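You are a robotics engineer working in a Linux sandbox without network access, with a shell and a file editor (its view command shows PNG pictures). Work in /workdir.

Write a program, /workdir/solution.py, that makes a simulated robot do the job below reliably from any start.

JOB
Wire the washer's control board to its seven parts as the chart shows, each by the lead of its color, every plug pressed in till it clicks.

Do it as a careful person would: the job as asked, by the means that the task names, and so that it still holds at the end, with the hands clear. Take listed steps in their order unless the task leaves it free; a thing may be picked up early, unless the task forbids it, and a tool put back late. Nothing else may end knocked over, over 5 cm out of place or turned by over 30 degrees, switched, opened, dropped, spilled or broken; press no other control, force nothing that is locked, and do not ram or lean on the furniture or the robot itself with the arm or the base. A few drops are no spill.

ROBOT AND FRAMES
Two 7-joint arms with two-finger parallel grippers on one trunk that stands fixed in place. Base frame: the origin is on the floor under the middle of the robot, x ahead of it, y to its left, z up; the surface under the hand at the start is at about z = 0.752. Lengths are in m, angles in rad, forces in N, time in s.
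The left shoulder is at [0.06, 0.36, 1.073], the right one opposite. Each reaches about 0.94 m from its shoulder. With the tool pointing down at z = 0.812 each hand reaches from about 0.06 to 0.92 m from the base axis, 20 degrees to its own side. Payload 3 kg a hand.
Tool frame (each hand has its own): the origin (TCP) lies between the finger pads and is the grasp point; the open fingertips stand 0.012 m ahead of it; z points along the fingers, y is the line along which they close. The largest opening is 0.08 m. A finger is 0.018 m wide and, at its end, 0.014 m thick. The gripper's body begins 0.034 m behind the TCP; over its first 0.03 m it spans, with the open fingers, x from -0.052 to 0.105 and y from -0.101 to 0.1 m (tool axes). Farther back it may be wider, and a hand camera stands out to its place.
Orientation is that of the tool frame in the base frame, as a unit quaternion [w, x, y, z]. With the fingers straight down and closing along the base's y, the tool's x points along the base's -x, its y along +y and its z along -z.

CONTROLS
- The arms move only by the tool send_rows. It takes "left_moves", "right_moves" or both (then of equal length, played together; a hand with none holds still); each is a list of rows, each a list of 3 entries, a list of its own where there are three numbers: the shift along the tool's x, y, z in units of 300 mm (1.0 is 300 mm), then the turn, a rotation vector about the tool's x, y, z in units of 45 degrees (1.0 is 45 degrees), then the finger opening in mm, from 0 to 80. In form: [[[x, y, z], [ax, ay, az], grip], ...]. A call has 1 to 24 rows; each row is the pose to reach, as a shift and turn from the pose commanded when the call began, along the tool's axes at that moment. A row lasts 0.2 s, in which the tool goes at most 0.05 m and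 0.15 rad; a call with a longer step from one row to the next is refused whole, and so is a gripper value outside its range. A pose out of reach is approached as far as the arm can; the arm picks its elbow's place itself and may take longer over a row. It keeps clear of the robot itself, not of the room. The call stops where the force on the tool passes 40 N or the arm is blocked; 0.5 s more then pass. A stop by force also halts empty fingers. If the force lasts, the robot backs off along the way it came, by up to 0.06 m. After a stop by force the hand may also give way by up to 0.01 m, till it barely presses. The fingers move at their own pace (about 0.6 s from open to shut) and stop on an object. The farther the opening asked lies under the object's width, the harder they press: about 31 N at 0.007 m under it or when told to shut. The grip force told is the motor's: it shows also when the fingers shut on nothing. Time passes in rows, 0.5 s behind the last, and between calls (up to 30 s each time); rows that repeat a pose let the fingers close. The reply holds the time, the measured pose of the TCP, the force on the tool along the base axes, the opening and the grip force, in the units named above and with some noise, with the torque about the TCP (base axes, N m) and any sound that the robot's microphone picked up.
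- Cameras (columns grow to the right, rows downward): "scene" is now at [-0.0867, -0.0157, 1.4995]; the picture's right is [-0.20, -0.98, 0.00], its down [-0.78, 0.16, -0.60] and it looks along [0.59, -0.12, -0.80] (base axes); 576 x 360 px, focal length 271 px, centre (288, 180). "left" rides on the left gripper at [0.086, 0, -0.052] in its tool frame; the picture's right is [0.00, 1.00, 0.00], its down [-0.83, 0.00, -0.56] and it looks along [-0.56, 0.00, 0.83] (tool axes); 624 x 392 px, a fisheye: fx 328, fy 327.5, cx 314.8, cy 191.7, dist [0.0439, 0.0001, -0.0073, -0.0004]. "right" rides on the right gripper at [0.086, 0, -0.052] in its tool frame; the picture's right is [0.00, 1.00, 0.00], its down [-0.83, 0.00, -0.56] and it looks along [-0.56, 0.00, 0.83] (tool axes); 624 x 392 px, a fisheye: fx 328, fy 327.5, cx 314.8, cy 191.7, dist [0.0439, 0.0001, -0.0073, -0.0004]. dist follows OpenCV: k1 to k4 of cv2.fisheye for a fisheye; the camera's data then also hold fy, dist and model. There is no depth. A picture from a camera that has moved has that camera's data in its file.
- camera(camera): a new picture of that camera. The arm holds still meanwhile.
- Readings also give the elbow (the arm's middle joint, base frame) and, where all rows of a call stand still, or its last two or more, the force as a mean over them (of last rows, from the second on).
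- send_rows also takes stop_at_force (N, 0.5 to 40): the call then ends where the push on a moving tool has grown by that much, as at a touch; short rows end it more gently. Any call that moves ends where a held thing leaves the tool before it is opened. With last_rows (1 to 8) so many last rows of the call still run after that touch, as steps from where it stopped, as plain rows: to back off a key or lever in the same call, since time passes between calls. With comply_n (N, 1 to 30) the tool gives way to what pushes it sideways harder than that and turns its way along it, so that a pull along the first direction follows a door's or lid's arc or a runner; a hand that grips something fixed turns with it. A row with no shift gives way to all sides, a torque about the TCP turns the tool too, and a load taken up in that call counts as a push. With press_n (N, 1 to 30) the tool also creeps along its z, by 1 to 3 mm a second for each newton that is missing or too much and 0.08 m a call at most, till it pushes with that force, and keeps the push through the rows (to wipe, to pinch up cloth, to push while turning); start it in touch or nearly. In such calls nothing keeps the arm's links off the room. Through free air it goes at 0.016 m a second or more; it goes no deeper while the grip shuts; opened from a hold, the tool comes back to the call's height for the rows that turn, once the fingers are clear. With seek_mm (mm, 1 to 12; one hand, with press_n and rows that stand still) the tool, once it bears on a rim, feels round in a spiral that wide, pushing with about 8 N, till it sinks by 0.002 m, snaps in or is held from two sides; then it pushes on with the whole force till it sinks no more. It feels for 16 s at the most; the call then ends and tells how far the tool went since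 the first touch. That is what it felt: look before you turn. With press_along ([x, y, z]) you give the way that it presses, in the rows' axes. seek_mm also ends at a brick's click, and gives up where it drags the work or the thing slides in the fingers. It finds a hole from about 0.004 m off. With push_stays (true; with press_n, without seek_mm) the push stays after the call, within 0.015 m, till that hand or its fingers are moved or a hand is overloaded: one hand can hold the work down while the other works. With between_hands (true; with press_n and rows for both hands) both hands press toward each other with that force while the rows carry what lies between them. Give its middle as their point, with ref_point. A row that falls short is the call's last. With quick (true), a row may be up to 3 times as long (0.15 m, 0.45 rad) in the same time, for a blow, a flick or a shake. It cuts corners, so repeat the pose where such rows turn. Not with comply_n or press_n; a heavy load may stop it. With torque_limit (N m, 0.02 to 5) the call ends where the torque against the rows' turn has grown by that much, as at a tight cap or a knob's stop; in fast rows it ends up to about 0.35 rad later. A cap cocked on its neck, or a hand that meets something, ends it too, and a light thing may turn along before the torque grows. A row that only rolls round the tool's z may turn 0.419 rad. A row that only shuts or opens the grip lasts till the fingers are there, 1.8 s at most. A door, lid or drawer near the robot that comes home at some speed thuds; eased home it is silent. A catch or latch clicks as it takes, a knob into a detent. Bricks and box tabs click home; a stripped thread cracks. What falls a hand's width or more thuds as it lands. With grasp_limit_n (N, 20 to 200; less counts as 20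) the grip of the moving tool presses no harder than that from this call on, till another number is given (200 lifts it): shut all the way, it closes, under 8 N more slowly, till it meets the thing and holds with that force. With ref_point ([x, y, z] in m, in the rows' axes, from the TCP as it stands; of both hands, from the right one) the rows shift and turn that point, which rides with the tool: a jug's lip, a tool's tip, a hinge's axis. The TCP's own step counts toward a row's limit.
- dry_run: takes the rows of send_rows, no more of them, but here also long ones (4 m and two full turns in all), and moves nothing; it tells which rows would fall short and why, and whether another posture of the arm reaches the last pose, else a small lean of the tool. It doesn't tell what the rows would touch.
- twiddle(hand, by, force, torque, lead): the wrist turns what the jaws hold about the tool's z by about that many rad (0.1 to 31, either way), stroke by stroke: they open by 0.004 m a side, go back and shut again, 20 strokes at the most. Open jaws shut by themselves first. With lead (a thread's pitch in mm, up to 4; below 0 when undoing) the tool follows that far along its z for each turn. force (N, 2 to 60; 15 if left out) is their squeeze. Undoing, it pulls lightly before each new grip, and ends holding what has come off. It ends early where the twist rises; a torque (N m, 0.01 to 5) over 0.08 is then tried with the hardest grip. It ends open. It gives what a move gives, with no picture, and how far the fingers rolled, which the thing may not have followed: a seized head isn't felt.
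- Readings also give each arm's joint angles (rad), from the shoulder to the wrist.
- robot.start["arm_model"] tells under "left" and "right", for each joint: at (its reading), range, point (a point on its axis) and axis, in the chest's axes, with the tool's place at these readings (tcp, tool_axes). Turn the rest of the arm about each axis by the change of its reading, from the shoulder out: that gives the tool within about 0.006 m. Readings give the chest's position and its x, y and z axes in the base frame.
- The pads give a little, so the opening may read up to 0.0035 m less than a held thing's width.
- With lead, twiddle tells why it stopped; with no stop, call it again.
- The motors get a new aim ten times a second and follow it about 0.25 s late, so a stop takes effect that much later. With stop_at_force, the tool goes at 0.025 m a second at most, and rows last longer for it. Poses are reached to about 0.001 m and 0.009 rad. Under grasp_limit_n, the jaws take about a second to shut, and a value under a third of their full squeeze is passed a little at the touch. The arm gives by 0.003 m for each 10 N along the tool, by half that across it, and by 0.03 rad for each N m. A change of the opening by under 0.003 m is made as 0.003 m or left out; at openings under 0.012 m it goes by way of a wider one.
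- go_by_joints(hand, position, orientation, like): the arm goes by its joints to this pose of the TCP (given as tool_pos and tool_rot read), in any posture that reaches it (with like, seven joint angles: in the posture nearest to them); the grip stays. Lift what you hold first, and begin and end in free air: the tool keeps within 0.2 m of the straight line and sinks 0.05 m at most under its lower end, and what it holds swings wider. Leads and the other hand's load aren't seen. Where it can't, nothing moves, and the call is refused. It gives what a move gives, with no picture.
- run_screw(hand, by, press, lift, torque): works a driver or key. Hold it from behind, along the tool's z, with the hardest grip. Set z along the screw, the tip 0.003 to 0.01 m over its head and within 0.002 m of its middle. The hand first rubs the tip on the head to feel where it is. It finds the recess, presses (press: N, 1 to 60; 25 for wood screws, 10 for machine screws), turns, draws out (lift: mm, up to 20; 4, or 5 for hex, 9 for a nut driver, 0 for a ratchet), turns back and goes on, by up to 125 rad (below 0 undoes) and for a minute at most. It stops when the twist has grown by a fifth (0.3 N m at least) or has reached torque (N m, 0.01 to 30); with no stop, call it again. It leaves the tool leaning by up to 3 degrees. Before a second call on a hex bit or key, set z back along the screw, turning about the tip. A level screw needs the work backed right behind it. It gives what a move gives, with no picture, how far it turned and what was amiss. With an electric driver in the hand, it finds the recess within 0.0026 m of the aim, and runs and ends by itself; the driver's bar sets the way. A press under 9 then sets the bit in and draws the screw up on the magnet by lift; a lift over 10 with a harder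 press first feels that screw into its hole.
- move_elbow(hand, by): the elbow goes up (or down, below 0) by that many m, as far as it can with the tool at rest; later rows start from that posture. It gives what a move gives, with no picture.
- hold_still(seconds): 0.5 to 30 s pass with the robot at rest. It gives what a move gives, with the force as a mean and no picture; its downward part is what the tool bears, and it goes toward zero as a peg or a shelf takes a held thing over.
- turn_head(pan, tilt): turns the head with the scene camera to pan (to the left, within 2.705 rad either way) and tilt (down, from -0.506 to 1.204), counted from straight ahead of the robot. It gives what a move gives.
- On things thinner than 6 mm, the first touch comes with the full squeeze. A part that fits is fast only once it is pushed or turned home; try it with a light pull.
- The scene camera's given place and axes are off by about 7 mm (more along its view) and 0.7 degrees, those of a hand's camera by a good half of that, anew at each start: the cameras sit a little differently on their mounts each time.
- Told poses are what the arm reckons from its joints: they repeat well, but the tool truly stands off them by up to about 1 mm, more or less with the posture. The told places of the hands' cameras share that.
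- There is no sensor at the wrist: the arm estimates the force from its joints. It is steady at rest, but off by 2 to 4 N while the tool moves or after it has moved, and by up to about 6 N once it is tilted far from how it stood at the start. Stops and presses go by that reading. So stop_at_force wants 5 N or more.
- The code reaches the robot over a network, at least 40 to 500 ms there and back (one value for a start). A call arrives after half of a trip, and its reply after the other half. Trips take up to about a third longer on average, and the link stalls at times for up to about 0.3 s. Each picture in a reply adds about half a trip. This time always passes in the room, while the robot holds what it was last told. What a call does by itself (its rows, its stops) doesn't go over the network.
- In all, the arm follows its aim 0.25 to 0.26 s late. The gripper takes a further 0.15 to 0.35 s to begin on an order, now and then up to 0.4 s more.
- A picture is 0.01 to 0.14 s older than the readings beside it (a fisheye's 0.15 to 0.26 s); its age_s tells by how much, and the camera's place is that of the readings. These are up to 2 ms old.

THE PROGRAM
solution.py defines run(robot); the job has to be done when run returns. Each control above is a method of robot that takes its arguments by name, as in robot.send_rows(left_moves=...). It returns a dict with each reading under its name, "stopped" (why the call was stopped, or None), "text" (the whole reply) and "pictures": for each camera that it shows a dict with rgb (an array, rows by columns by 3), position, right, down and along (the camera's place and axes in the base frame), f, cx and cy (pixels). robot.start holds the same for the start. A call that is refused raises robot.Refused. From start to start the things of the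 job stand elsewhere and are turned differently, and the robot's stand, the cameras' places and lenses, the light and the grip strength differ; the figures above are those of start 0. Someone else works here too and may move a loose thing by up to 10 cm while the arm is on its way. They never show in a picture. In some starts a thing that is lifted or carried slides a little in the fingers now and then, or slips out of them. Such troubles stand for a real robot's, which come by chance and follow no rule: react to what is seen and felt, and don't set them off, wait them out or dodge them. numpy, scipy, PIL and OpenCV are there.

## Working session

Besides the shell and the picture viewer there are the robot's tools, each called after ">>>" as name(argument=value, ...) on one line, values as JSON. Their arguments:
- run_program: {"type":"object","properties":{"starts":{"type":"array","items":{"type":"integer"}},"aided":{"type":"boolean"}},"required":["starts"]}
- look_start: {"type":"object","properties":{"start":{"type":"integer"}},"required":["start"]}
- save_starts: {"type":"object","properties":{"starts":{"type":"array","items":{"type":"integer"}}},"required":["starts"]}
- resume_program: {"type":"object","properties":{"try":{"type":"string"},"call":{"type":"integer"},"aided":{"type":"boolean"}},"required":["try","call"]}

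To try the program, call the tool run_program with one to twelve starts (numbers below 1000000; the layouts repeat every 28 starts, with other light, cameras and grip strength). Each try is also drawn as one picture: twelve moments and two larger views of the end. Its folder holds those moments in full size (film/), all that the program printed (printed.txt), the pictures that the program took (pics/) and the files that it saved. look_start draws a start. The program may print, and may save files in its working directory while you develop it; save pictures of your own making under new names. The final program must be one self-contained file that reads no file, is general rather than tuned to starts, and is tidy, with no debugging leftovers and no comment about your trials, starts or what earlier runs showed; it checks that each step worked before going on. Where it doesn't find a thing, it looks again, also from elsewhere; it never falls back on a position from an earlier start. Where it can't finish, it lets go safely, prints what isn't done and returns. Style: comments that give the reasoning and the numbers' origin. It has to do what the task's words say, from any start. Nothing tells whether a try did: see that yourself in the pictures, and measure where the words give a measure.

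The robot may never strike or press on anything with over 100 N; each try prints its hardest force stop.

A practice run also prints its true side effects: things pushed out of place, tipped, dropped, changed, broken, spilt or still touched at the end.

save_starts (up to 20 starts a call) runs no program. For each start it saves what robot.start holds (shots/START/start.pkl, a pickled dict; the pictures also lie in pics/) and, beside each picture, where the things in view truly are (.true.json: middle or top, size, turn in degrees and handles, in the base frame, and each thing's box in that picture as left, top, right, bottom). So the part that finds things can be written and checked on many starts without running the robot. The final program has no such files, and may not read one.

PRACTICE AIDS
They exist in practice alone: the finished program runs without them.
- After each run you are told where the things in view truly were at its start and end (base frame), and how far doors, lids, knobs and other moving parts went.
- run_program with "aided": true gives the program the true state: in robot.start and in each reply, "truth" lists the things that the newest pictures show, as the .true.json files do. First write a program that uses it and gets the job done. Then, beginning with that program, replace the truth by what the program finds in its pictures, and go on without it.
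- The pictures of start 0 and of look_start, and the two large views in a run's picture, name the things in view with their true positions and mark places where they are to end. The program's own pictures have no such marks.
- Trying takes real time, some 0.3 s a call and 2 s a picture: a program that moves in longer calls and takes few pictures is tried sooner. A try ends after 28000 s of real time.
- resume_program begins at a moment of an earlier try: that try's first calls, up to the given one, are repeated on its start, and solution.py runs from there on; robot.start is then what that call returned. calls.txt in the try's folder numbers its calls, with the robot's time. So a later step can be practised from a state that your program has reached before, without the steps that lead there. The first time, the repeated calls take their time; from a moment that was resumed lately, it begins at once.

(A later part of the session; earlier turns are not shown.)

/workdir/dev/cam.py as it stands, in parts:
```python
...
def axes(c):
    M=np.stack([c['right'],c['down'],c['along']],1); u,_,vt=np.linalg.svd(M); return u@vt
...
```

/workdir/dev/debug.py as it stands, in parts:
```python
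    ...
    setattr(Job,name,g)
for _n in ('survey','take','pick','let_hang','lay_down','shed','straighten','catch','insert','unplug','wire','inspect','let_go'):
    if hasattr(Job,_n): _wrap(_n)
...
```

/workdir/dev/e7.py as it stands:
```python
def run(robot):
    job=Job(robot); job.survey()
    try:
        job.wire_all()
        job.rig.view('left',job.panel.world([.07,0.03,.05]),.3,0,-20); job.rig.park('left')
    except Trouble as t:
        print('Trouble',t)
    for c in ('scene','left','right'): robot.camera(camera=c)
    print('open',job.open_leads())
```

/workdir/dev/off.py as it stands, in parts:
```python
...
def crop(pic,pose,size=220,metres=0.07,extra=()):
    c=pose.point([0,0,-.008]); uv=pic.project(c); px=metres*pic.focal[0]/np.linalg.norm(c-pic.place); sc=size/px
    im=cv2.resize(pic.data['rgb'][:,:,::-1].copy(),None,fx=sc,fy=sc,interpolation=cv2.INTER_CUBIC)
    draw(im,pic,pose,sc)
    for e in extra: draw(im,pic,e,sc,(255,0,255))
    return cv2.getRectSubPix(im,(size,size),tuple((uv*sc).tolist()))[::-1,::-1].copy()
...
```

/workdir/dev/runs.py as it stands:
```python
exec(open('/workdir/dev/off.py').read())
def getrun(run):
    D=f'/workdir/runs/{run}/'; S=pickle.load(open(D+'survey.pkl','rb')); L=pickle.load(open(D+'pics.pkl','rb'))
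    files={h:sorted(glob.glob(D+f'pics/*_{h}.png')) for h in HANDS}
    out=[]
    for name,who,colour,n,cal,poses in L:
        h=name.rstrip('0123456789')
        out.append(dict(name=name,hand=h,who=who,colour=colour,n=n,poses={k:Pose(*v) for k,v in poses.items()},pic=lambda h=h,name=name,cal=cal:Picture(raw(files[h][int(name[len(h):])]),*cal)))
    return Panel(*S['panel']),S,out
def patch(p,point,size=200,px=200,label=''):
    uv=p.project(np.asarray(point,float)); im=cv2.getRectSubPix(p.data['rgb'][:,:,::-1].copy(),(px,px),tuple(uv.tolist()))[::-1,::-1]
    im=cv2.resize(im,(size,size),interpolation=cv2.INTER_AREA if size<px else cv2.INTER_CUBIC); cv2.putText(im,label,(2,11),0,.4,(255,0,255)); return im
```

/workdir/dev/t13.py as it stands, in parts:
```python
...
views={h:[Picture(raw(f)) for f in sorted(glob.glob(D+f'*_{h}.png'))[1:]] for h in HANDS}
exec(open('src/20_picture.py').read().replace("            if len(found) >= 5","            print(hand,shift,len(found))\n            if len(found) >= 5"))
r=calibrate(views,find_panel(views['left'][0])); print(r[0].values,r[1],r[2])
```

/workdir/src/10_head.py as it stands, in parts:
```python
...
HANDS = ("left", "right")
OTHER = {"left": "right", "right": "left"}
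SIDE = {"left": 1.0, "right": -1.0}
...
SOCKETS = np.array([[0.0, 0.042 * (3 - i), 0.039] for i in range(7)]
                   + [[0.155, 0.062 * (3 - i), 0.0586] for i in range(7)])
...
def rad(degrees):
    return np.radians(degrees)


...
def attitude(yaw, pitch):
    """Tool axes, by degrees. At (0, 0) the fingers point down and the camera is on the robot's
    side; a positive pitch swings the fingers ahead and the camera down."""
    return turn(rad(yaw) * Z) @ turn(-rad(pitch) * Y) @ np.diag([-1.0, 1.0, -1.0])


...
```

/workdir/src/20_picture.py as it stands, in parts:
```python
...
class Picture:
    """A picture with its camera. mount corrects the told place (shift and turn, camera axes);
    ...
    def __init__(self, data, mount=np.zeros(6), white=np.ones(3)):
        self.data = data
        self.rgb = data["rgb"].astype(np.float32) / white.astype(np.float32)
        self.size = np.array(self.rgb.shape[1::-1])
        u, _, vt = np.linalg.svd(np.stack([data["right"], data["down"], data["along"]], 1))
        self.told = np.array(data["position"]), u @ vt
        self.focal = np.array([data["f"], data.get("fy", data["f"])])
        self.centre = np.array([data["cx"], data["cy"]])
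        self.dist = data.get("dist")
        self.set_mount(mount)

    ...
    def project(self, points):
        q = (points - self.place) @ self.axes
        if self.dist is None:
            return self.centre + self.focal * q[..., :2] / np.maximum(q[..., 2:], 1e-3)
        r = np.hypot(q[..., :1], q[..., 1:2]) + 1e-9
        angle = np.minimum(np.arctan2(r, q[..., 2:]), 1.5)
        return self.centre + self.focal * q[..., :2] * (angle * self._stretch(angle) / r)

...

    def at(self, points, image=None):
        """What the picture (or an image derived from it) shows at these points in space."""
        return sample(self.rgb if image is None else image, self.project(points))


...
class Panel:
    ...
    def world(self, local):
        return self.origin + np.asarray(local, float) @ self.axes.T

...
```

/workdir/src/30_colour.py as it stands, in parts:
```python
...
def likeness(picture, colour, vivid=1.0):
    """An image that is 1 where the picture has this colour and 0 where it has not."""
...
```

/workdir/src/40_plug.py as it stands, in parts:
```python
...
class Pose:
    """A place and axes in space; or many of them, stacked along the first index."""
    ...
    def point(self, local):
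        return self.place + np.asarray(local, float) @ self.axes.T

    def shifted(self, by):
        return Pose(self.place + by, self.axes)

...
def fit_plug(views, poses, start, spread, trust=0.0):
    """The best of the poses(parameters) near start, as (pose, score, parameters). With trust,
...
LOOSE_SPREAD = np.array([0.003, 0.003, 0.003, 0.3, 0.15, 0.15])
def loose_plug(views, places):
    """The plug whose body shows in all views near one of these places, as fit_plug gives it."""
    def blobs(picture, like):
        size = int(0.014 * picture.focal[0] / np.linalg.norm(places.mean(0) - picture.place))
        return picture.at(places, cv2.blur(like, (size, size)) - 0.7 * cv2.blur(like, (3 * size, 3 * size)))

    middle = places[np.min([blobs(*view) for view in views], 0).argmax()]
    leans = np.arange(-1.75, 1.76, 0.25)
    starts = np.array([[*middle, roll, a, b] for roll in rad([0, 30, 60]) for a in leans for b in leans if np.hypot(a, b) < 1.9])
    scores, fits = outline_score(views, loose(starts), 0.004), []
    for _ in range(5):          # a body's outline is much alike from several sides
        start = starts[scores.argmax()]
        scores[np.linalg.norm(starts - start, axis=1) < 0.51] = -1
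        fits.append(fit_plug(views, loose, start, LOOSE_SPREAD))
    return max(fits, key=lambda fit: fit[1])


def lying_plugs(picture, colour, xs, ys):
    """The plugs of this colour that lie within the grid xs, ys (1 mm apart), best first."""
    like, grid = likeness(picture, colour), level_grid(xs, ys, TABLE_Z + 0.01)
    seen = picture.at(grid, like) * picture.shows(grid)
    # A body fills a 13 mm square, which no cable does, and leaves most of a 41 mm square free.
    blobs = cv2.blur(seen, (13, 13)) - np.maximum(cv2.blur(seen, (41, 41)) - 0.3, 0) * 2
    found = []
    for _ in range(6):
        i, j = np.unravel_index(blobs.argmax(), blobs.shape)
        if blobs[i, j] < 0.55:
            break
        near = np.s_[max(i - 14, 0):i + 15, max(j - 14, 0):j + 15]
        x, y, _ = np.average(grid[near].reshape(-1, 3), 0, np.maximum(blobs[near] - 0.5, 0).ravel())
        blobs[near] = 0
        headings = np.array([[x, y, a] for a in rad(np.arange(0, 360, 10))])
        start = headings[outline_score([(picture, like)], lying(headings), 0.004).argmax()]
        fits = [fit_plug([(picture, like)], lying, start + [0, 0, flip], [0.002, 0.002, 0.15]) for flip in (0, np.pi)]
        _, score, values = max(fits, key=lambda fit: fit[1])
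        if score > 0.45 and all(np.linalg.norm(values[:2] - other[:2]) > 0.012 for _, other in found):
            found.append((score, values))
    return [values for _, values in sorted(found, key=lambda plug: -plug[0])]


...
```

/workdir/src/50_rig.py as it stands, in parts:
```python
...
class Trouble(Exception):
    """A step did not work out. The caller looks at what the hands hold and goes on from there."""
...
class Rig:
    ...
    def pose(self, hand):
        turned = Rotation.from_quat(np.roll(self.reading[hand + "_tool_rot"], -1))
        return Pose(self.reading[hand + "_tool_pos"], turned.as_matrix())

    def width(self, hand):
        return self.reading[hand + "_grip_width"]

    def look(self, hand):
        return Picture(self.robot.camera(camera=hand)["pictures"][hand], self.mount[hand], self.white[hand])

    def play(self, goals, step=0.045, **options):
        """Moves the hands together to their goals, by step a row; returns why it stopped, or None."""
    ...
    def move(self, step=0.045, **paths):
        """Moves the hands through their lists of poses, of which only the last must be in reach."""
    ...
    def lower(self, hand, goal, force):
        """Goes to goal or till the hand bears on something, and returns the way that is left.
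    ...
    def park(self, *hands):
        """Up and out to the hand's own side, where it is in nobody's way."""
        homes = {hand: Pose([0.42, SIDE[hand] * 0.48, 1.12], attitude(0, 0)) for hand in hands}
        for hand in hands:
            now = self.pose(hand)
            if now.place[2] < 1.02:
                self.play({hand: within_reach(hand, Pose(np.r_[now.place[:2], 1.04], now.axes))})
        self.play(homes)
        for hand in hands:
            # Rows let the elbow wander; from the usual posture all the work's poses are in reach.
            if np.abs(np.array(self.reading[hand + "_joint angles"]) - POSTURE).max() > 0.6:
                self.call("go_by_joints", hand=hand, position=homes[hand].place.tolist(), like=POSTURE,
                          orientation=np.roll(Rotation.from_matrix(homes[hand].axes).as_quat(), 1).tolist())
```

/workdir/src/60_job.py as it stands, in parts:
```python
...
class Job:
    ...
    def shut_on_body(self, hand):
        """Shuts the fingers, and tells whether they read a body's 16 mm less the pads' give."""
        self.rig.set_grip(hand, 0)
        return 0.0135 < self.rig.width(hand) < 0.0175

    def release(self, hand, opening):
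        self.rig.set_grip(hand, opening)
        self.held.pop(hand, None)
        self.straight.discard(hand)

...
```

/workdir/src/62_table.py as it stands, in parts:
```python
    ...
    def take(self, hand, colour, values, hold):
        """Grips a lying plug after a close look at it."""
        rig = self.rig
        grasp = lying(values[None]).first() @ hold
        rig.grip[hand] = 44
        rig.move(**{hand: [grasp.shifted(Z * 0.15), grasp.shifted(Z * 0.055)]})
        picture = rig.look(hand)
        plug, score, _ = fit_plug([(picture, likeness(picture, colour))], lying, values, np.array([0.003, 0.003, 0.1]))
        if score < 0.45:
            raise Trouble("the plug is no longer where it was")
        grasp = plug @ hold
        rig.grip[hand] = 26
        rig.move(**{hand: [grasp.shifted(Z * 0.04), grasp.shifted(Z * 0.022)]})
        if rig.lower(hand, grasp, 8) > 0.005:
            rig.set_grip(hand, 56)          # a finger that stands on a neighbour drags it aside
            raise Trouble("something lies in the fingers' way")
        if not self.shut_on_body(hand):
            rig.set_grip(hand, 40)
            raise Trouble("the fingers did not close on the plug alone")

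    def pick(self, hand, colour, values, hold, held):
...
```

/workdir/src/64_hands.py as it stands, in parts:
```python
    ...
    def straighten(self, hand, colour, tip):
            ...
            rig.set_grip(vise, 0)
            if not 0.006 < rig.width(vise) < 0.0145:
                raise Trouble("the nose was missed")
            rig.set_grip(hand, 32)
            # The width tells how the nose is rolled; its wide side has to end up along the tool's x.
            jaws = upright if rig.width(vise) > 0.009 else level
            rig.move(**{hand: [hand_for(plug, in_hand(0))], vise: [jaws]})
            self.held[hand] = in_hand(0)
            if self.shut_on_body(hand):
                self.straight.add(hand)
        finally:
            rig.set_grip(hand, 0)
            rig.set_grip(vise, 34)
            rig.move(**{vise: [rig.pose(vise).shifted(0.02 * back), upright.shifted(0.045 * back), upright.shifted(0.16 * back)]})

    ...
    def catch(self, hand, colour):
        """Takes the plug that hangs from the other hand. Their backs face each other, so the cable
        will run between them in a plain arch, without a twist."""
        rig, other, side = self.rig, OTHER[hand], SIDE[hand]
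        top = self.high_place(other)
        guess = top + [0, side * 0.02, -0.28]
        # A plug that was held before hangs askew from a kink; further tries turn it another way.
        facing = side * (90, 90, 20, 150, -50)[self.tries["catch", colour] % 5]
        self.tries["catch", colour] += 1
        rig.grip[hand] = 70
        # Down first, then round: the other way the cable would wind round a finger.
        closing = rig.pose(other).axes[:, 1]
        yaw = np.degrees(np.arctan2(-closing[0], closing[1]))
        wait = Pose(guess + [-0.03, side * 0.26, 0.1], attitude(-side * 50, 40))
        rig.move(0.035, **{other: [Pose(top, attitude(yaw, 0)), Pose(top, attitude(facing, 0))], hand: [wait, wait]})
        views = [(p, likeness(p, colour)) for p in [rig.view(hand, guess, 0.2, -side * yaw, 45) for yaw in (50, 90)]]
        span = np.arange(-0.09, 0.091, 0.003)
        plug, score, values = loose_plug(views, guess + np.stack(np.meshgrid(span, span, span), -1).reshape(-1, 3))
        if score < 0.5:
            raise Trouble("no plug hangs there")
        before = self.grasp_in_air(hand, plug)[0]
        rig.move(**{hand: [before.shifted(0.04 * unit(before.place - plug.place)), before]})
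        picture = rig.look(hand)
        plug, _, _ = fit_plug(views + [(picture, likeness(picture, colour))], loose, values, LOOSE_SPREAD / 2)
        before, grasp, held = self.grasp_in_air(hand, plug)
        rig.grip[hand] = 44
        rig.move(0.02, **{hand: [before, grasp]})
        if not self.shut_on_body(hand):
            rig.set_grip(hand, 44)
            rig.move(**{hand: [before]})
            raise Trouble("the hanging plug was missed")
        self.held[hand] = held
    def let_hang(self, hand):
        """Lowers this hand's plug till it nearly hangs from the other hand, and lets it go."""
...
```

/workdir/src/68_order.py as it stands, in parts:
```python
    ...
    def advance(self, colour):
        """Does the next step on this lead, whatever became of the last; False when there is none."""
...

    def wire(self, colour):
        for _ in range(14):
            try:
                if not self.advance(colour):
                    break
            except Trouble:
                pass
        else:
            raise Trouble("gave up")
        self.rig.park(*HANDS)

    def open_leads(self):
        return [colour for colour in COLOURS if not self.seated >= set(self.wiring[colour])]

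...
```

View /workdir/v/a.png

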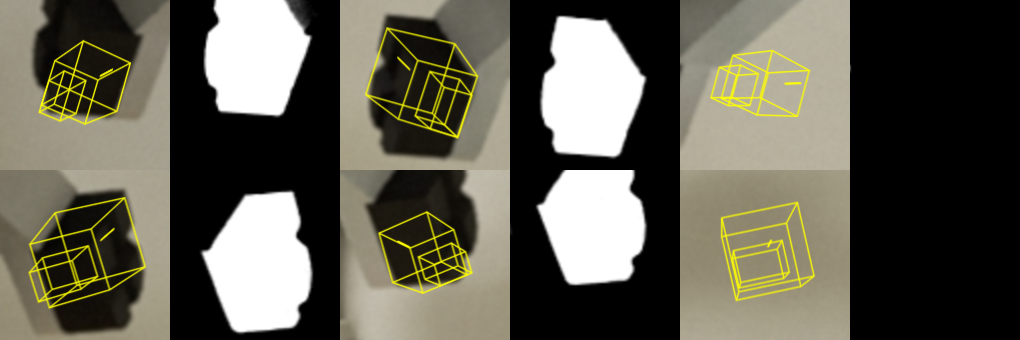

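```bash
cd /workdir && cat > /tmp/ed.py <<'E'
def sub(p,a,b):
    s=open(p).read(); assert s.count(a)==1,(p,a[:40],s.count(a)); open(p,'w').write(s.replace(a,b))
def cut(p,a,z,b):
    s=open(p).read(); i=s.index(a); j=s.index(z,i) if z else len(s); open(p,'w').write(s[:i]+b+s[j:])
E
cp /tmp/ed.py dev/ed.py; python3 - <<'E'
exec(open('dev/ed.py').read())
sub('src/20_picture.py','''    def at(self, points, image=None):''','''    def hide_pads(self, tool, opening):
        """Paints the fingers' black pads grey, since they would pass for a black plug."""
        for side in (1, -1):
            pad = [[x, side * (opening / 2 + y), z] for x in (-0.011, 0.011) for y in (-0.002, 0.017) for z in (-0.014, 0.014)]
            cv2.fillConvexPoly(self.rgb, cv2.convexHull(np.int32(self.project(tool.point(pad)))), (128, 128, 128))

    def at(self, points, image=None):''')
sub('src/20_picture.py','self.rgb = data["rgb"].astype(np.float32) / white.astype(np.float32)','self.rgb = np.ascontiguousarray(data["rgb"] / white, np.float32)')
sub('src/50_rig.py','''        return Picture(self.robot.camera(camera=hand)["pictures"][hand], self.mount[hand], self.white[hand])
''','''        picture = Picture(self.robot.camera(camera=hand)["pictures"][hand], self.mount[hand], self.white[hand])
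        if self.width(hand) > 0.03:
            picture.hide_pads(self.pose(hand), self.width(hand))
        return picture
''')
cut('src/40_plug.py','    leans = np.arange(-1.75','def lying_plugs','''    # A body's outline is much alike from several sides, so the fit starts from all round.
    leans = [(0, 0)] + [(lean * np.cos(a), lean * np.sin(a)) for lean in (0.75, 1.45) for a in rad(np.arange(0, 360, 45))]
    fits = [fit_plug(views, loose, np.r_[middle, roll, lean], LOOSE_SPREAD) for lean in leans for roll in rad([0, 45])]
    return max(fits, key=lambda fit: fit[1])


''')
E
cat > /tmp/t.py <<'E'
exec(open('dev/runs.py').read())
panel,S,L=getrun('017_start0')
C=[l for l in L if l['who']=='catch']
ims=[]
for k in [0,3,21,24,27]:
    ls=C[k:k+3]; col=ls[0]['colour']; ps=[l['pic']() for l in ls]
    for p,l in zip(ps,ls): p.hide_pads(l['poses'][l['hand']],.07)
    views=[(p,likeness(p,col)) for p in ps]
    o=OTHER[ls[0]['hand']]; guess=ls[0]['poses'][o].place+[0,SIDE[ls[0]['hand']]*.02,-.28]
    span=np.arange(-0.09,0.091,0.003); t=time.time()
    P,sc,v=loose_plug(views[:2],guess+np.stack(np.meshgrid(span,span,span),-1).reshape(-1,3))
    P2,sc2,v2=fit_plug(views,loose,v,LOOSE_SPREAD/2)
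    print(col,round(time.time()-t,1),round(sc,2),np.round(v,3),round(sc2,2),np.round(v2,3),np.round(P2.axes[:,2],2))
    if k in(21,27): ims+=[crop(p,P2,150) for p in ps]
ims.append(cv2.resize(np.uint8(ps[0].rgb.clip(0,255))[::-1,::-1,::-1][:200,100:540],(330,150)))
cv2.imwrite('v/a.png',np.hstack(ims))
E
python3 /tmp/t.py
```

```text
green 3.5 0.92 [ 0.484  0.109  0.983 -0.233  0.054 -0.002] 0.88 [ 0.484  0.109  0.983 -0.228  0.08  -0.011] [ 0.01  0.08 -1.  ]
blue 3.5 0.93 [ 0.493  0.111  0.983  0.416  0.099 -0.029] 0.88 [ 0.493  0.111  0.983  0.403  0.078 -0.003] [ 0.    0.08 -1.  ]
black 3.3 0.61 [ 0.487  0.121  0.995  0.23  -1.449  0.159] 0.65 [ 0.486  0.11   0.994  0.177 -1.372  0.142] [-0.1  -0.98 -0.19]
black 3.5 0.6 [ 0.487  0.121  0.996  0.238 -1.449  0.147] 0.56 [ 0.485  0.114  0.995  0.224 -1.417  0.011] [-0.01 -0.99 -0.15]
black 3.4 0.67 [ 0.485  0.109  0.994  0.17  -1.388  0.105] 0.65 [ 0.485  0.109  0.994  0.157 -1.394  0.131] [-0.09 -0.98 -0.17]
```

View /workdir/v/a.png

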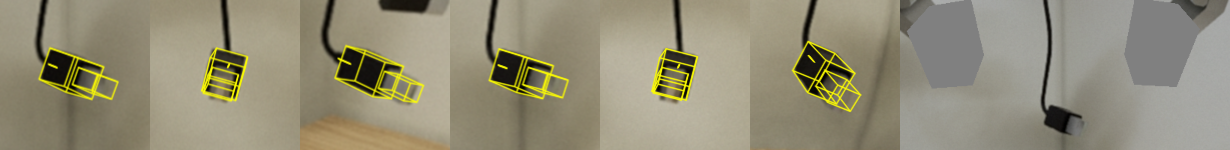

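```bash
cd /workdir && python3 - <<'E'
exec(open('dev/ed.py').read())
sub('src/64_hands.py','loose, values, LOOSE_SPREAD / 2)','loose, values, LOOSE_SPREAD)')
sub('src/64_hands.py','(90, 90, 20, 150, -50)','(90, 90, 20, -50, 150)')
sub('src/64_hands.py','''            if self.shut_on_body(hand):
                self.straight.add(hand)
''','''            if not self.shut_on_body(hand):
                raise Trouble("the plug was missed in the vise")
            self.straight.add(hand)
''')
open('src/62_table.py','a').write('''
    def lay_down(self, hand):
        """Lays the hanging lead out on the table, from beside the panel outward, and lets it go."""
        rig, side = self.rig, SIDE[hand]
        u = min(self.random.uniform(0, 0.15), 0.62 - self.panel.origin[0])
        axes = attitude(-side * 90, -20)
        path = [Pose(self.panel.world([u, side * v, height]), axes) for v, height in ((0.33, 0.42), (0.31, 0.3), (0.4, 0.16), (0.48, 0.05))]
        rig.move(0.025, **{hand: path})
        rig.lower(hand, path[-1].shifted(-0.025 * Z), 8)
        self.release(hand, 50)
        rig.move(**{hand: [path[-1].shifted(0.08 * Z)]})
''')
cut('src/68_order.py','    def wire(self','    def open_leads','''    def step_back(self, colour):
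        """Gives up one grip, so that the lead gets into a simpler state."""
        hand = next(iter(self.held))
        if len(self.held) == 2:
            self.let_hang(hand)
        elif self.seated & set(self.wiring[colour]):
            v = SOCKETS[list(self.wiring[colour]), 1].mean()
            self.rig.park(OTHER[hand])
            self.rig.play({hand: Pose(self.panel.world([0.075, v, 0.2]), attitude(0, 0))})
            self.rig.lower(hand, self.rig.pose(hand).shifted(-0.11 * Z), 8)
            self.release(hand, 40)
        else:
            self.lay_down(hand)

    def wire(self, colour):
        """Works on a lead till both its ends are seated, or neither is seated or held."""
        troubles = 0
        for _ in range(40):         # a lead takes five steps if all goes well
            try:
                if troubles >= 5 and self.held:
                    troubles = 0
                    self.step_back(colour)
                elif not self.advance(colour):
                    break
            except Trouble:
                troubles += 1
                # Parking restores an arm's posture, but a hand that the cable ties has to stay.
                tied = len(self.held) == 2 or self.seated & set(self.wiring[colour])
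                if troubles % 2 == 0:
                    self.rig.park(*[hand for hand in HANDS if not (tied and hand in self.held)])
        else:
            raise Trouble("the " + colour + " lead could not be plugged in")
        self.rig.park(*HANDS)

''')
sub('src/50_rig.py','''        self.play(homes)
''','''        if homes:
            self.play(homes)
''')
sub('dev/debug.py',"'lay_down',","'lay_down','step_back',")
E
dev/mk.sh dev/debug.py dev/e7.py
```

```text
1165 solution.py
```

>>> run_program(starts=[29,130,231,348,433,525,624,750,847,28])

```text
start 29: the program ran to its end; ended at 1365 s after 814 calls; force stops 0; side effects: none; picture: runs/018_start29/film.png
truly, at the start (base frame, m): yellow lead middle [0.674, 0.418, 0.743]; yellow plug middle [0.63, 0.324, 0.748], turned -103.0 degrees; yellow plug middle [0.671, 0.315, 0.748], turned -101.0 degrees; red lead middle [0.541, -0.405, 0.745]; red plug middle [0.575, -0.307, 0.748], turned -123.0 degrees; red plug middle [0.612, -0.329, 0.748], turned -119.0 degrees; purple lead middle [0.545, -0.396, 0.744]; purple plug middle [0.478, -0.318, 0.748], turned -64.0 degrees; purple plug middle [0.516, -0.295, 0.748], turned 118.0 degrees; blue lead middle [0.516, 0.375, 0.743]; blue plug middle [0.462, 0.287, 0.748], turned -112.0 degrees; blue plug middle [0.501, 0.272, 0.748], turned -109.0 degrees; green lead middle [0.863, 0.367, 0.743]; green plug middle [0.803, 0.282, 0.748], turned -112.0 degrees; green plug middle [0.842, 0.265, 0.748], turned -116.0 degrees; orange lead middle [0.592, 0.371, 0.743]
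truly, at the end (base frame, m): yellow lead middle [0.652, 0.105, 0.813]; yellow plug middle [0.71, 0.186, 0.804], turned 0.0 degrees; yellow plug middle [0.555, 0.084, 0.784], turned -180.0 degrees; red lead middle [0.649, 0.058, 0.8]; red plug middle [0.555, 0.042, 0.784], turned 0.0 degrees; red plug middle [0.71, 0.124, 0.804], turned 180.0 degrees; purple lead middle [0.646, 0.122, 0.803]; purple plug middle [0.71, 0.062, 0.804], turned -180.0 degrees; purple plug middle [0.555, 0.126, 0.784], turned 0.0 degrees; blue lead middle [0.639, -0.052, 0.798]; blue plug middle [0.71, 0.0, 0.804], turned 1.0 degrees; blue plug middle [0.555, -0.042, 0.784], turned 180.0 degrees; green lead middle [0.627, -0.072, 0.805]; green plug middle [0.555, -0.126, 0.784], turned 180.0 degrees; green plug middle [0.71, -0.062, 0.804], turned 0.0 degrees; orange lead middle [0.614, -0.084, 0.813]
open []

start 130: the program ran to its end; ended at 1414 s after 754 calls; force stops 0; side effects: none; picture: runs/018_start130/film.png
truly, at the start (base frame, m): yellow lead middle [0.553, 0.286, 0.743]; yellow plug middle [0.529, 0.185, 0.748], turned -91.0 degrees; yellow plug middle [0.571, 0.184, 0.748], turned -89.0 degrees; red lead middle [0.45, -0.468, 0.743]; red plug middle [0.469, -0.366, 0.748], turned -114.0 degrees; red plug middle [0.508, -0.382, 0.748], turned -115.0 degrees; purple lead middle [0.36, -0.49, 0.743]; purple plug middle [0.363, -0.386, 0.748], turned -103.0 degrees; purple plug middle [0.404, -0.396, 0.748], turned -100.0 degrees; blue lead middle [0.414, 0.275, 0.743]; blue plug middle [0.372, 0.18, 0.748], turned -104.0 degrees; blue plug middle [0.414, 0.171, 0.748], turned -101.0 degrees; green lead middle [0.702, 0.271, 0.743]; green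 plug middle [0.678, 0.17, 0.748], turned -90.0 degrees; green plug middle [0.72, 0.169, 0.748], turned -95.0 degrees; orange lead middle [0.473, 0.272, 0.743]
truly, at the end (base frame, m): yellow lead middle [0.52, 0.056, 0.809]; yellow plug middle [0.455, -0.016, 0.784], turned -180.0 degrees; yellow plug middle [0.61, 0.086, 0.804], turned 0.0 degrees; red lead middle [0.515, 0.016, 0.821]; red plug middle [0.61, 0.024, 0.804], turned 180.0 degrees; red plug middle [0.455, -0.058, 0.784], turned 0.0 degrees; purple lead middle [0.523, -0.038, 0.811]; purple plug middle [0.455, 0.026, 0.784], turned 0.0 degrees; purple plug middle [0.61, -0.038, 0.804], turned 180.0 degrees; blue lead middle [0.545, -0.158, 0.812]; blue plug middle [0.61, -0.1, 0.804], turned 0.0 degrees; blue plug middle [0.455, -0.142, 0.784], turned 180.0 degrees; green lead middle [0.53, -0.165, 0.799]; green plug middle [0.455, -0.226, 0.784], turned -180.0 degrees; green plug middle [0.61, -0.162, 0.804], turned 0.0 degrees; orange lead middle [0.524, -0.184, 0.807]
open []

start 231: the program ran to its end; ended at 1079 s after 590 calls; force stops 6, the hardest at 68 N; side effects: wb red lead a is still touched; wb red lead b is still touched; picture: runs/018_start231/film.png
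truly, at the start (base frame, m): yellow lead middle [0.73, 0.366, 0.743]; yellow plug middle [0.691, 0.271, 0.748], turned -100.0 degrees; yellow plug middle [0.732, 0.263, 0.748], turned -98.0 degrees; red lead middle [0.651, -0.404, 0.743]; red plug middle [0.619, -0.305, 0.748], turned -86.0 degrees; red plug middle [0.661, -0.301, 0.748], turned -87.0 degrees; purple lead middle [0.507, -0.261, 0.743]; purple plug middle [0.489, -0.159, 0.748], turned -92.0 degrees; purple plug middle [0.531, -0.16, 0.748], turned -89.0 degrees; blue lead middle [0.549, 0.376, 0.745]; blue plug middle [0.498, 0.285, 0.748], turned -103.0 degrees; blue plug middle [0.536, 0.274, 0.748], turned -107.0 degrees; green lead middle [0.869, 0.384, 0.743]; green plug middle [0.817, 0.294, 0.748], turned -108.0 degrees; green plug middle [0.856, 0.281, 0.748], turned -112.0 degrees; orange lead middle [0.575, 0.368, 0.745]
truly, at the end (base frame, m): yellow lead middle [0.703, 0.104, 0.815]; yellow plug middle [0.76, 0.186, 0.804], turned 1.0 degrees; yellow plug middle [0.605, 0.084, 0.784], turned -180.0 degrees; red lead middle [0.666, 0.069, 0.966]; red plug middle [0.604, 0.049, 0.958], turned 7.0 degrees; red plug middle [0.61, 0.11, 0.9], turned -72.0 degrees; purple lead middle [0.507, -0.261, 0.743]; purple plug middle [0.489, -0.159, 0.748], turned -92.0 degrees; purple plug middle [0.531, -0.16, 0.748], turned -89.0 degrees; blue lead middle [0.694, -0.059, 0.818]; blue plug middle [0.76, 0.0, 0.804], turned 0.0 degrees; blue plug middle [0.605, -0.042, 0.784], turned 180.0 degrees; green lead middle [0.677, -0.063, 0.8]; green plug middle [0.605, -0.126, 0.784], turned -180.0 degrees; green plug middle [0.76, -0.062, 0.804], turned 0.0 degrees; orange lead middle [0.662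, -0.087, 0.826]
Trouble the red lead could not be plugged in
open ['red', 'purple', 'black']

start 348: the program ran to its end; ended at 1299 s after 757 calls; force stops 0; side effects: none; picture: runs/018_start348/film.png
truly, at the start (base frame, m): yellow lead middle [0.662, 0.325, 0.744]; yellow plug middle [0.635, 0.228, 0.748], turned -74.0 degrees; yellow plug middle [0.677, 0.218, 0.748], turned -52.0 degrees; red lead middle [0.654, -0.475, 0.745]; red plug middle [0.583, -0.398, 0.748], turned -58.0 degrees; red plug middle [0.62, -0.379, 0.748], turned -63.0 degrees; purple lead middle [0.49, -0.483, 0.743]; purple plug middle [0.459, -0.384, 0.748], turned -84.0 degrees; purple plug middle [0.501, -0.38, 0.748], turned -81.0 degrees; blue lead middle [0.468, 0.281, 0.743]; blue plug middle [0.438, 0.182, 0.748], turned -98.0 degrees; blue plug middle [0.479, 0.178, 0.748], turned -94.0 degrees; green lead middle [0.701, 0.335, 0.744]; green plug middle [0.721, 0.233, 0.748], turned -69.0 degrees; green plug middle [0.753, 0.246, 0.748], turned -52.0 degrees; orange lead middle [0.548, 0.292, 0.743]
truly, at the end (base frame, m): yellow lead middle [0.646, 0.012, 0.803]; yellow plug middle [0.71, 0.086, 0.804], turned 0.0 degrees; yellow plug middle [0.555, -0.016, 0.784], turned -180.0 degrees; red lead middle [0.65, -0.051, 0.823]; red plug middle [0.555, -0.058, 0.784], turned 0.0 degrees; red plug middle [0.71, 0.024, 0.804], turned -180.0 degrees; purple lead middle [0.624, -0.04, 0.808]; purple plug middle [0.555, 0.026, 0.784], turned 0.0 degrees; purple plug middle [0.71, -0.038, 0.804], turned -180.0 degrees; blue lead middle [0.646, -0.157, 0.814]; blue plug middle [0.71, -0.1, 0.804], turned 0.0 degrees; blue plug middle [0.555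, -0.142, 0.784], turned 180.0 degrees; green lead middle [0.627, -0.161, 0.811]; green plug middle [0.555, -0.226, 0.784], turned -180.0 degrees; green plug middle [0.71, -0.162, 0.804], turned 0.0 degrees; orange lead middle [0.641, -0.156, 0.797]
open []

start 433: the program ran to its end; ended at 1354 s after 748 calls; force stops 1, the hardest at 46 N; side effects: none; picture: runs/018_start433/film.png
truly, at the start (base frame, m): yellow lead middle [0.614, 0.312, 0.744]; yellow plug middle [0.585, 0.222, 0.748], turned -103.0 degrees; yellow plug middle [0.622, 0.201, 0.748], turned -89.0 degrees; red lead middle [0.567, -0.503, 0.743]; red plug middle [0.53, -0.407, 0.748], turned -78.0 degrees; red plug middle [0.571, -0.399, 0.748], turned -95.0 degrees; purple lead middle [0.4, -0.421, 0.743]; purple plug middle [0.39, -0.317, 0.748], turned -96.0 degrees; purple plug middle [0.432, -0.322, 0.748], turned -93.0 degrees; blue lead middle [0.441, 0.297, 0.744]; blue plug middle [0.397, 0.201, 0.748], turned -120.0 degrees; blue plug middle [0.442, 0.195, 0.748], turned -104.0 degrees; green lead middle [0.644, 0.309, 0.745]; green plug middle [0.677, 0.204, 0.748], turned -165.0 degrees; green plug middle [0.706, 0.236, 0.748], turned -73.0 degrees; orange lead middle [0.445, 0.208, 0.743]
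truly, at the end (base frame, m): yellow lead middle [0.601, 0.006, 0.804]; yellow plug middle [0.66, 0.086, 0.804], turned 0.0 degrees; yellow plug middle [0.505, -0.016, 0.784], turned 180.0 degrees; red lead middle [0.599, -0.043, 0.804]; red plug middle [0.505, -0.058, 0.784], turned 0.0 degrees; red plug middle [0.66, 0.024, 0.804], turned 180.0 degrees; purple lead middle [0.597, 0.027, 0.805]; purple plug middle [0.66, -0.038, 0.804], turned 180.0 degrees; purple plug middle [0.505, 0.026, 0.784], turned 0.0 degrees; blue lead middle [0.596, -0.158, 0.816]; blue plug middle [0.66, -0.1, 0.804], turned 1.0 degrees; blue plug middle [0.505, -0.142, 0.784], turned 180.0 degrees; green lead middle [0.596, -0.231, 0.821]; green plug middle [0.66, -0.162, 0.804], turned 0.0 degrees; green plug middle [0.505, -0.226, 0.784], turned -180.0 degrees; orange lead middle [0.6, -0.136, 0.832]
open []

start 525: the program ran to its end; ended at 1274 s after 751 calls; force stops 0; side effects: none; picture: runs/018_start525/film.png
truly, at the start (base frame, m): yellow lead middle [0.582, 0.285, 0.744]; yellow plug middle [0.589, 0.186, 0.748], turned -51.0 degrees; yellow plug middle [0.627, 0.189, 0.748], turned 17.0 degrees; red lead middle [0.53, -0.494, 0.743]; red plug middle [0.541, -0.39, 0.748], turned -110.0 degrees; red plug middle [0.581, -0.403, 0.748], turned -111.0 degrees; purple lead middle [0.46, -0.515, 0.743]; purple plug middle [0.426, -0.416, 0.748], turned -83.0 degrees; purple plug middle [0.468, -0.411, 0.748], turned -80.0 degrees; blue lead middle [0.411, 0.313, 0.743]; blue plug middle [0.426, 0.21, 0.748], turned -73.0 degrees; blue plug middle [0.466, 0.224, 0.748], turned -69.0 degrees; green lead middle [0.768, 0.234, 0.743]; green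 plug middle [0.765, 0.13, 0.748], turned -79.0 degrees; green plug middle [0.806, 0.137, 0.748], turned -83.0 degrees; orange lead middle [0.532, 0.269, 0.744]
truly, at the end (base frame, m): yellow lead middle [0.565, 0.063, 0.809]; yellow plug middle [0.505, -0.016, 0.784], turned 180.0 degrees; yellow plug middle [0.66, 0.086, 0.804], turned 0.0 degrees; red lead middle [0.6, -0.044, 0.804]; red plug middle [0.505, -0.058, 0.784], turned 0.0 degrees; red plug middle [0.66, 0.024, 0.804], turned 180.0 degrees; purple lead middle [0.575, -0.035, 0.802]; purple plug middle [0.505, 0.026, 0.784], turned 0.0 degrees; purple plug middle [0.66, -0.038, 0.804], turned 180.0 degrees; blue lead middle [0.593, -0.159, 0.812]; blue plug middle [0.66, -0.1, 0.804], turned 0.0 degrees; blue plug middle [0.505, -0.142, 0.784], turned 180.0 degrees; green lead middle [0.596, -0.219, 0.8]; green plug middle [0.66, -0.162, 0.804], turned 0.0 degrees; green plug middle [0.505, -0.226, 0.784], turned -180.0 degrees; orange lead middle [0.564, -0.186, 0.821]
open []

start 624: the program ran to its end; ended at 1251 s after 716 calls; force stops 0; side effects: none; picture: runs/018_start624/film.png
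truly, at the start (base frame, m): yellow lead middle [0.61, 0.352, 0.743]; yellow plug middle [0.635, 0.251, 0.748], turned -64.0 degrees; yellow plug middle [0.672, 0.269, 0.748], turned -62.0 degrees; red lead middle [0.634, -0.455, 0.743]; red plug middle [0.597, -0.358, 0.748], turned -83.0 degrees; red plug middle [0.638, -0.351, 0.748], turned -84.0 degrees; purple lead middle [0.561, -0.455, 0.743]; purple plug middle [0.504, -0.368, 0.748], turned -69.0 degrees; purple plug middle [0.543, -0.352, 0.748], turned -65.0 degrees; blue lead middle [0.458, 0.268, 0.743]; blue plug middle [0.441, 0.165, 0.748], turned -91.0 degrees; blue plug middle [0.483, 0.167, 0.748], turned -87.0 degrees; green lead middle [0.83, 0.319, 0.743]; green plug middle [0.768, 0.236, 0.748], turned -113.0 degrees; green plug middle [0.807, 0.218, 0.748], turned -117.0 degrees; orange lead middle [0.515, 0.318, 0.743]
truly, at the end (base frame, m): yellow lead middle [0.65, 0.056, 0.811]; yellow plug middle [0.71, 0.136, 0.804], turned 0.0 degrees; yellow plug middle [0.555, 0.034, 0.784], turned 180.0 degrees; red lead middle [0.649, 0.006, 0.804]; red plug middle [0.555, -0.008, 0.784], turned 0.0 degrees; red plug middle [0.71, 0.074, 0.804], turned -180.0 degrees; purple lead middle [0.646, 0.082, 0.828]; purple plug middle [0.71, 0.012, 0.804], turned 180.0 degrees; purple plug middle [0.555, 0.076, 0.784], turned 0.0 degrees; blue lead middle [0.643, -0.109, 0.815]; blue plug middle [0.71, -0.05, 0.804], turned 0.0 degrees; blue plug middle [0.555, -0.092, 0.784], turned 180.0 degrees; green lead middle [0.627, -0.113, 0.8]; green plug middle [0.555, -0.176, 0.784], turned -180.0 degrees; green plug middle [0.71, -0.112, 0.804], turned 0.0 degrees; orange lead middle [0.652, -0.09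, 0.81]
open []

start 750: the program ran to its end; ended at 1656 s after 916 calls; force stops 0; side effects: wb black lead a is still touched; picture: runs/018_start750/film.png
truly, at the start (base frame, m): yellow lead middle [0.722, 0.302, 0.743]; yellow plug middle [0.683, 0.206, 0.748], turned -100.0 degrees; yellow plug middle [0.725, 0.199, 0.748], turned -98.0 degrees; red lead middle [0.625, -0.491, 0.743]; red plug middle [0.622, -0.387, 0.748], turned -103.0 degrees; red plug middle [0.664, -0.395, 0.748], turned -104.0 degrees; purple lead middle [0.556, -0.515, 0.743]; purple plug middle [0.542, -0.412, 0.748], turned -94.0 degrees; purple plug middle [0.584, -0.414, 0.748], turned -91.0 degrees; blue lead middle [0.512, 0.309, 0.743]; blue plug middle [0.489, 0.208, 0.748], turned -94.0 degrees; blue plug middle [0.531, 0.207, 0.748], turned -90.0 degrees; green lead middle [0.884, 0.261, 0.743]; green plug middle [0.853, 0.162, 0.748], turned -95.0 degrees; green plug middle [0.894, 0.158, 0.748], turned -99.0 degrees; orange lead middle [0.6, 0.299, 0.743]
truly, at the end (base frame, m): yellow lead middle [0.697, 0.009, 0.803]; yellow plug middle [0.76, 0.086, 0.804], turned 1.0 degrees; yellow plug middle [0.605, -0.016, 0.784], turned -180.0 degrees; red lead middle [0.68, 0.01, 0.803]; red plug middle [0.76, 0.024, 0.804], turned -180.0 degrees; red plug middle [0.605, -0.058, 0.784], turned 0.0 degrees; purple lead middle [0.692, 0.03, 0.811]; purple plug middle [0.76, -0.038, 0.804], turned 180.0 degrees; purple plug middle [0.605, 0.026, 0.784], turned 0.0 degrees; blue lead middle [0.694, -0.152, 0.8]; blue plug middle [0.76, -0.1, 0.804], turned 0.0 degrees; blue plug middle [0.605, -0.142, 0.784], turned 180.0 degrees; green lead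 middle [0.676, -0.161, 0.805]; green plug middle [0.605, -0.226, 0.784], turned -180.0 degrees; green plug middle [0.76, -0.162, 0.804], turned 0.0 degrees; orange lead middle [0.702, -0.141, 0.808]
Trouble the black lead could not be plugged in
open ['black']

start 847: the program ran to its end; ended at 1571 s after 898 calls; force stops 0; side effects: none; picture: runs/018_start847/film.png
truly, at the start (base frame, m): yellow lead middle [0.73, 0.366, 0.743]; yellow plug middle [0.691, 0.271, 0.748], turned -100.0 degrees; yellow plug middle [0.732, 0.263, 0.748], turned -98.0 degrees; red lead middle [0.651, -0.404, 0.743]; red plug middle [0.619, -0.305, 0.748], turned -86.0 degrees; red plug middle [0.661, -0.301, 0.748], turned -87.0 degrees; purple lead middle [0.507, -0.261, 0.743]; purple plug middle [0.489, -0.159, 0.748], turned -92.0 degrees; purple plug middle [0.531, -0.16, 0.748], turned -89.0 degrees; blue lead middle [0.549, 0.376, 0.745]; blue plug middle [0.498, 0.285, 0.748], turned -103.0 degrees; blue plug middle [0.536, 0.274, 0.748], turned -107.0 degrees; green lead middle [0.869, 0.384, 0.743]; green plug middle [0.817, 0.294, 0.748], turned -108.0 degrees; green plug middle [0.856, 0.281, 0.748], turned -112.0 degrees; orange lead middle [0.575, 0.368, 0.745]
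truly, at the end (base frame, m): yellow lead middle [0.7, 0.106, 0.811]; yellow plug middle [0.76, 0.186, 0.804], turned 1.0 degrees; yellow plug middle [0.605, 0.084, 0.784], turned -180.0 degrees; red lead middle [0.699, 0.056, 0.803]; red plug middle [0.605, 0.042, 0.784], turned 0.0 degrees; red plug middle [0.76, 0.124, 0.804], turned -180.0 degrees; purple lead middle [0.695, 0.133, 0.826]; purple plug middle [0.76, 0.062, 0.804], turned -180.0 degrees; purple plug middle [0.605, 0.126, 0.784], turned 0.0 degrees; blue lead middle [0.695, -0.055, 0.808]; blue plug middle [0.76, 0.0, 0.804], turned 0.0 degrees; blue plug middle [0.605, -0.042, 0.784], turned 180.0 degrees; green lead middle [0.683, -0.068, 0.797]; green plug middle [0.605, -0.126, 0.784], turned -180.0 degrees; green plug middle [0.76, -0.062, 0.804], turned -1.0 degrees; orange lead middle [0.697, -0.041, 0.812]
open []

start 28: the program ran to its end; ended at 1242 s after 729 calls; force stops 1, the hardest at 40 N; side effects: none; picture: runs/018_start28/film.png
truly, at the start (base frame, m): yellow lead middle [0.547, 0.31, 0.745]; yellow plug middle [0.547, 0.206, 0.748], turned -78.0 degrees; yellow plug middle [0.586, 0.215, 0.748], turned -138.0 degrees; red lead middle [0.578, -0.47, 0.743]; red plug middle [0.507, -0.392, 0.748], turned -65.0 degrees; red plug middle [0.544, -0.373, 0.748], turned -66.0 degrees; purple lead middle [0.377, -0.509, 0.743]; purple plug middle [0.342, -0.411, 0.748], turned -82.0 degrees; purple plug middle [0.383, -0.405, 0.748], turned -79.0 degrees; blue lead middle [0.355, 0.284, 0.743]; blue plug middle [0.365, 0.181, 0.748], turned -75.0 degrees; blue plug middle [0.405, 0.193, 0.748], turned -72.0 degrees; green lead middle [0.725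, 0.278, 0.743]; green plug middle [0.656, 0.2, 0.748], turned -119.0 degrees; green plug middle [0.692, 0.179, 0.748], turned -123.0 degrees; orange lead middle [0.521, 0.31, 0.744]
truly, at the end (base frame, m): yellow lead middle [0.546, 0.014, 0.801]; yellow plug middle [0.61, 0.086, 0.804], turned 0.0 degrees; yellow plug middle [0.455, -0.016, 0.784], turned -180.0 degrees; red lead middle [0.55, -0.045, 0.807]; red plug middle [0.455, -0.058, 0.784], turned 0.0 degrees; red plug middle [0.61, 0.024, 0.804], turned 180.0 degrees; purple lead middle [0.525, -0.038, 0.805]; purple plug middle [0.455, 0.026, 0.784], turned 0.0 degrees; purple plug middle [0.61, -0.038, 0.804], turned 180.0 degrees; blue lead middle [0.546, -0.156, 0.809]; blue plug middle [0.61, -0.1, 0.804], turned 0.0 degrees; blue plug middle [0.455, -0.142, 0.784], turned 180.0 degrees; green lead middle [0.533, -0.167, 0.796]; green plug middle [0.455, -0.226, 0.784], turned -180.0 degrees; green plug middle [0.61, -0.162, 0.804], turned -1.0 degrees; orange lead middle [0.552, -0.137, 0.831]
open []
```

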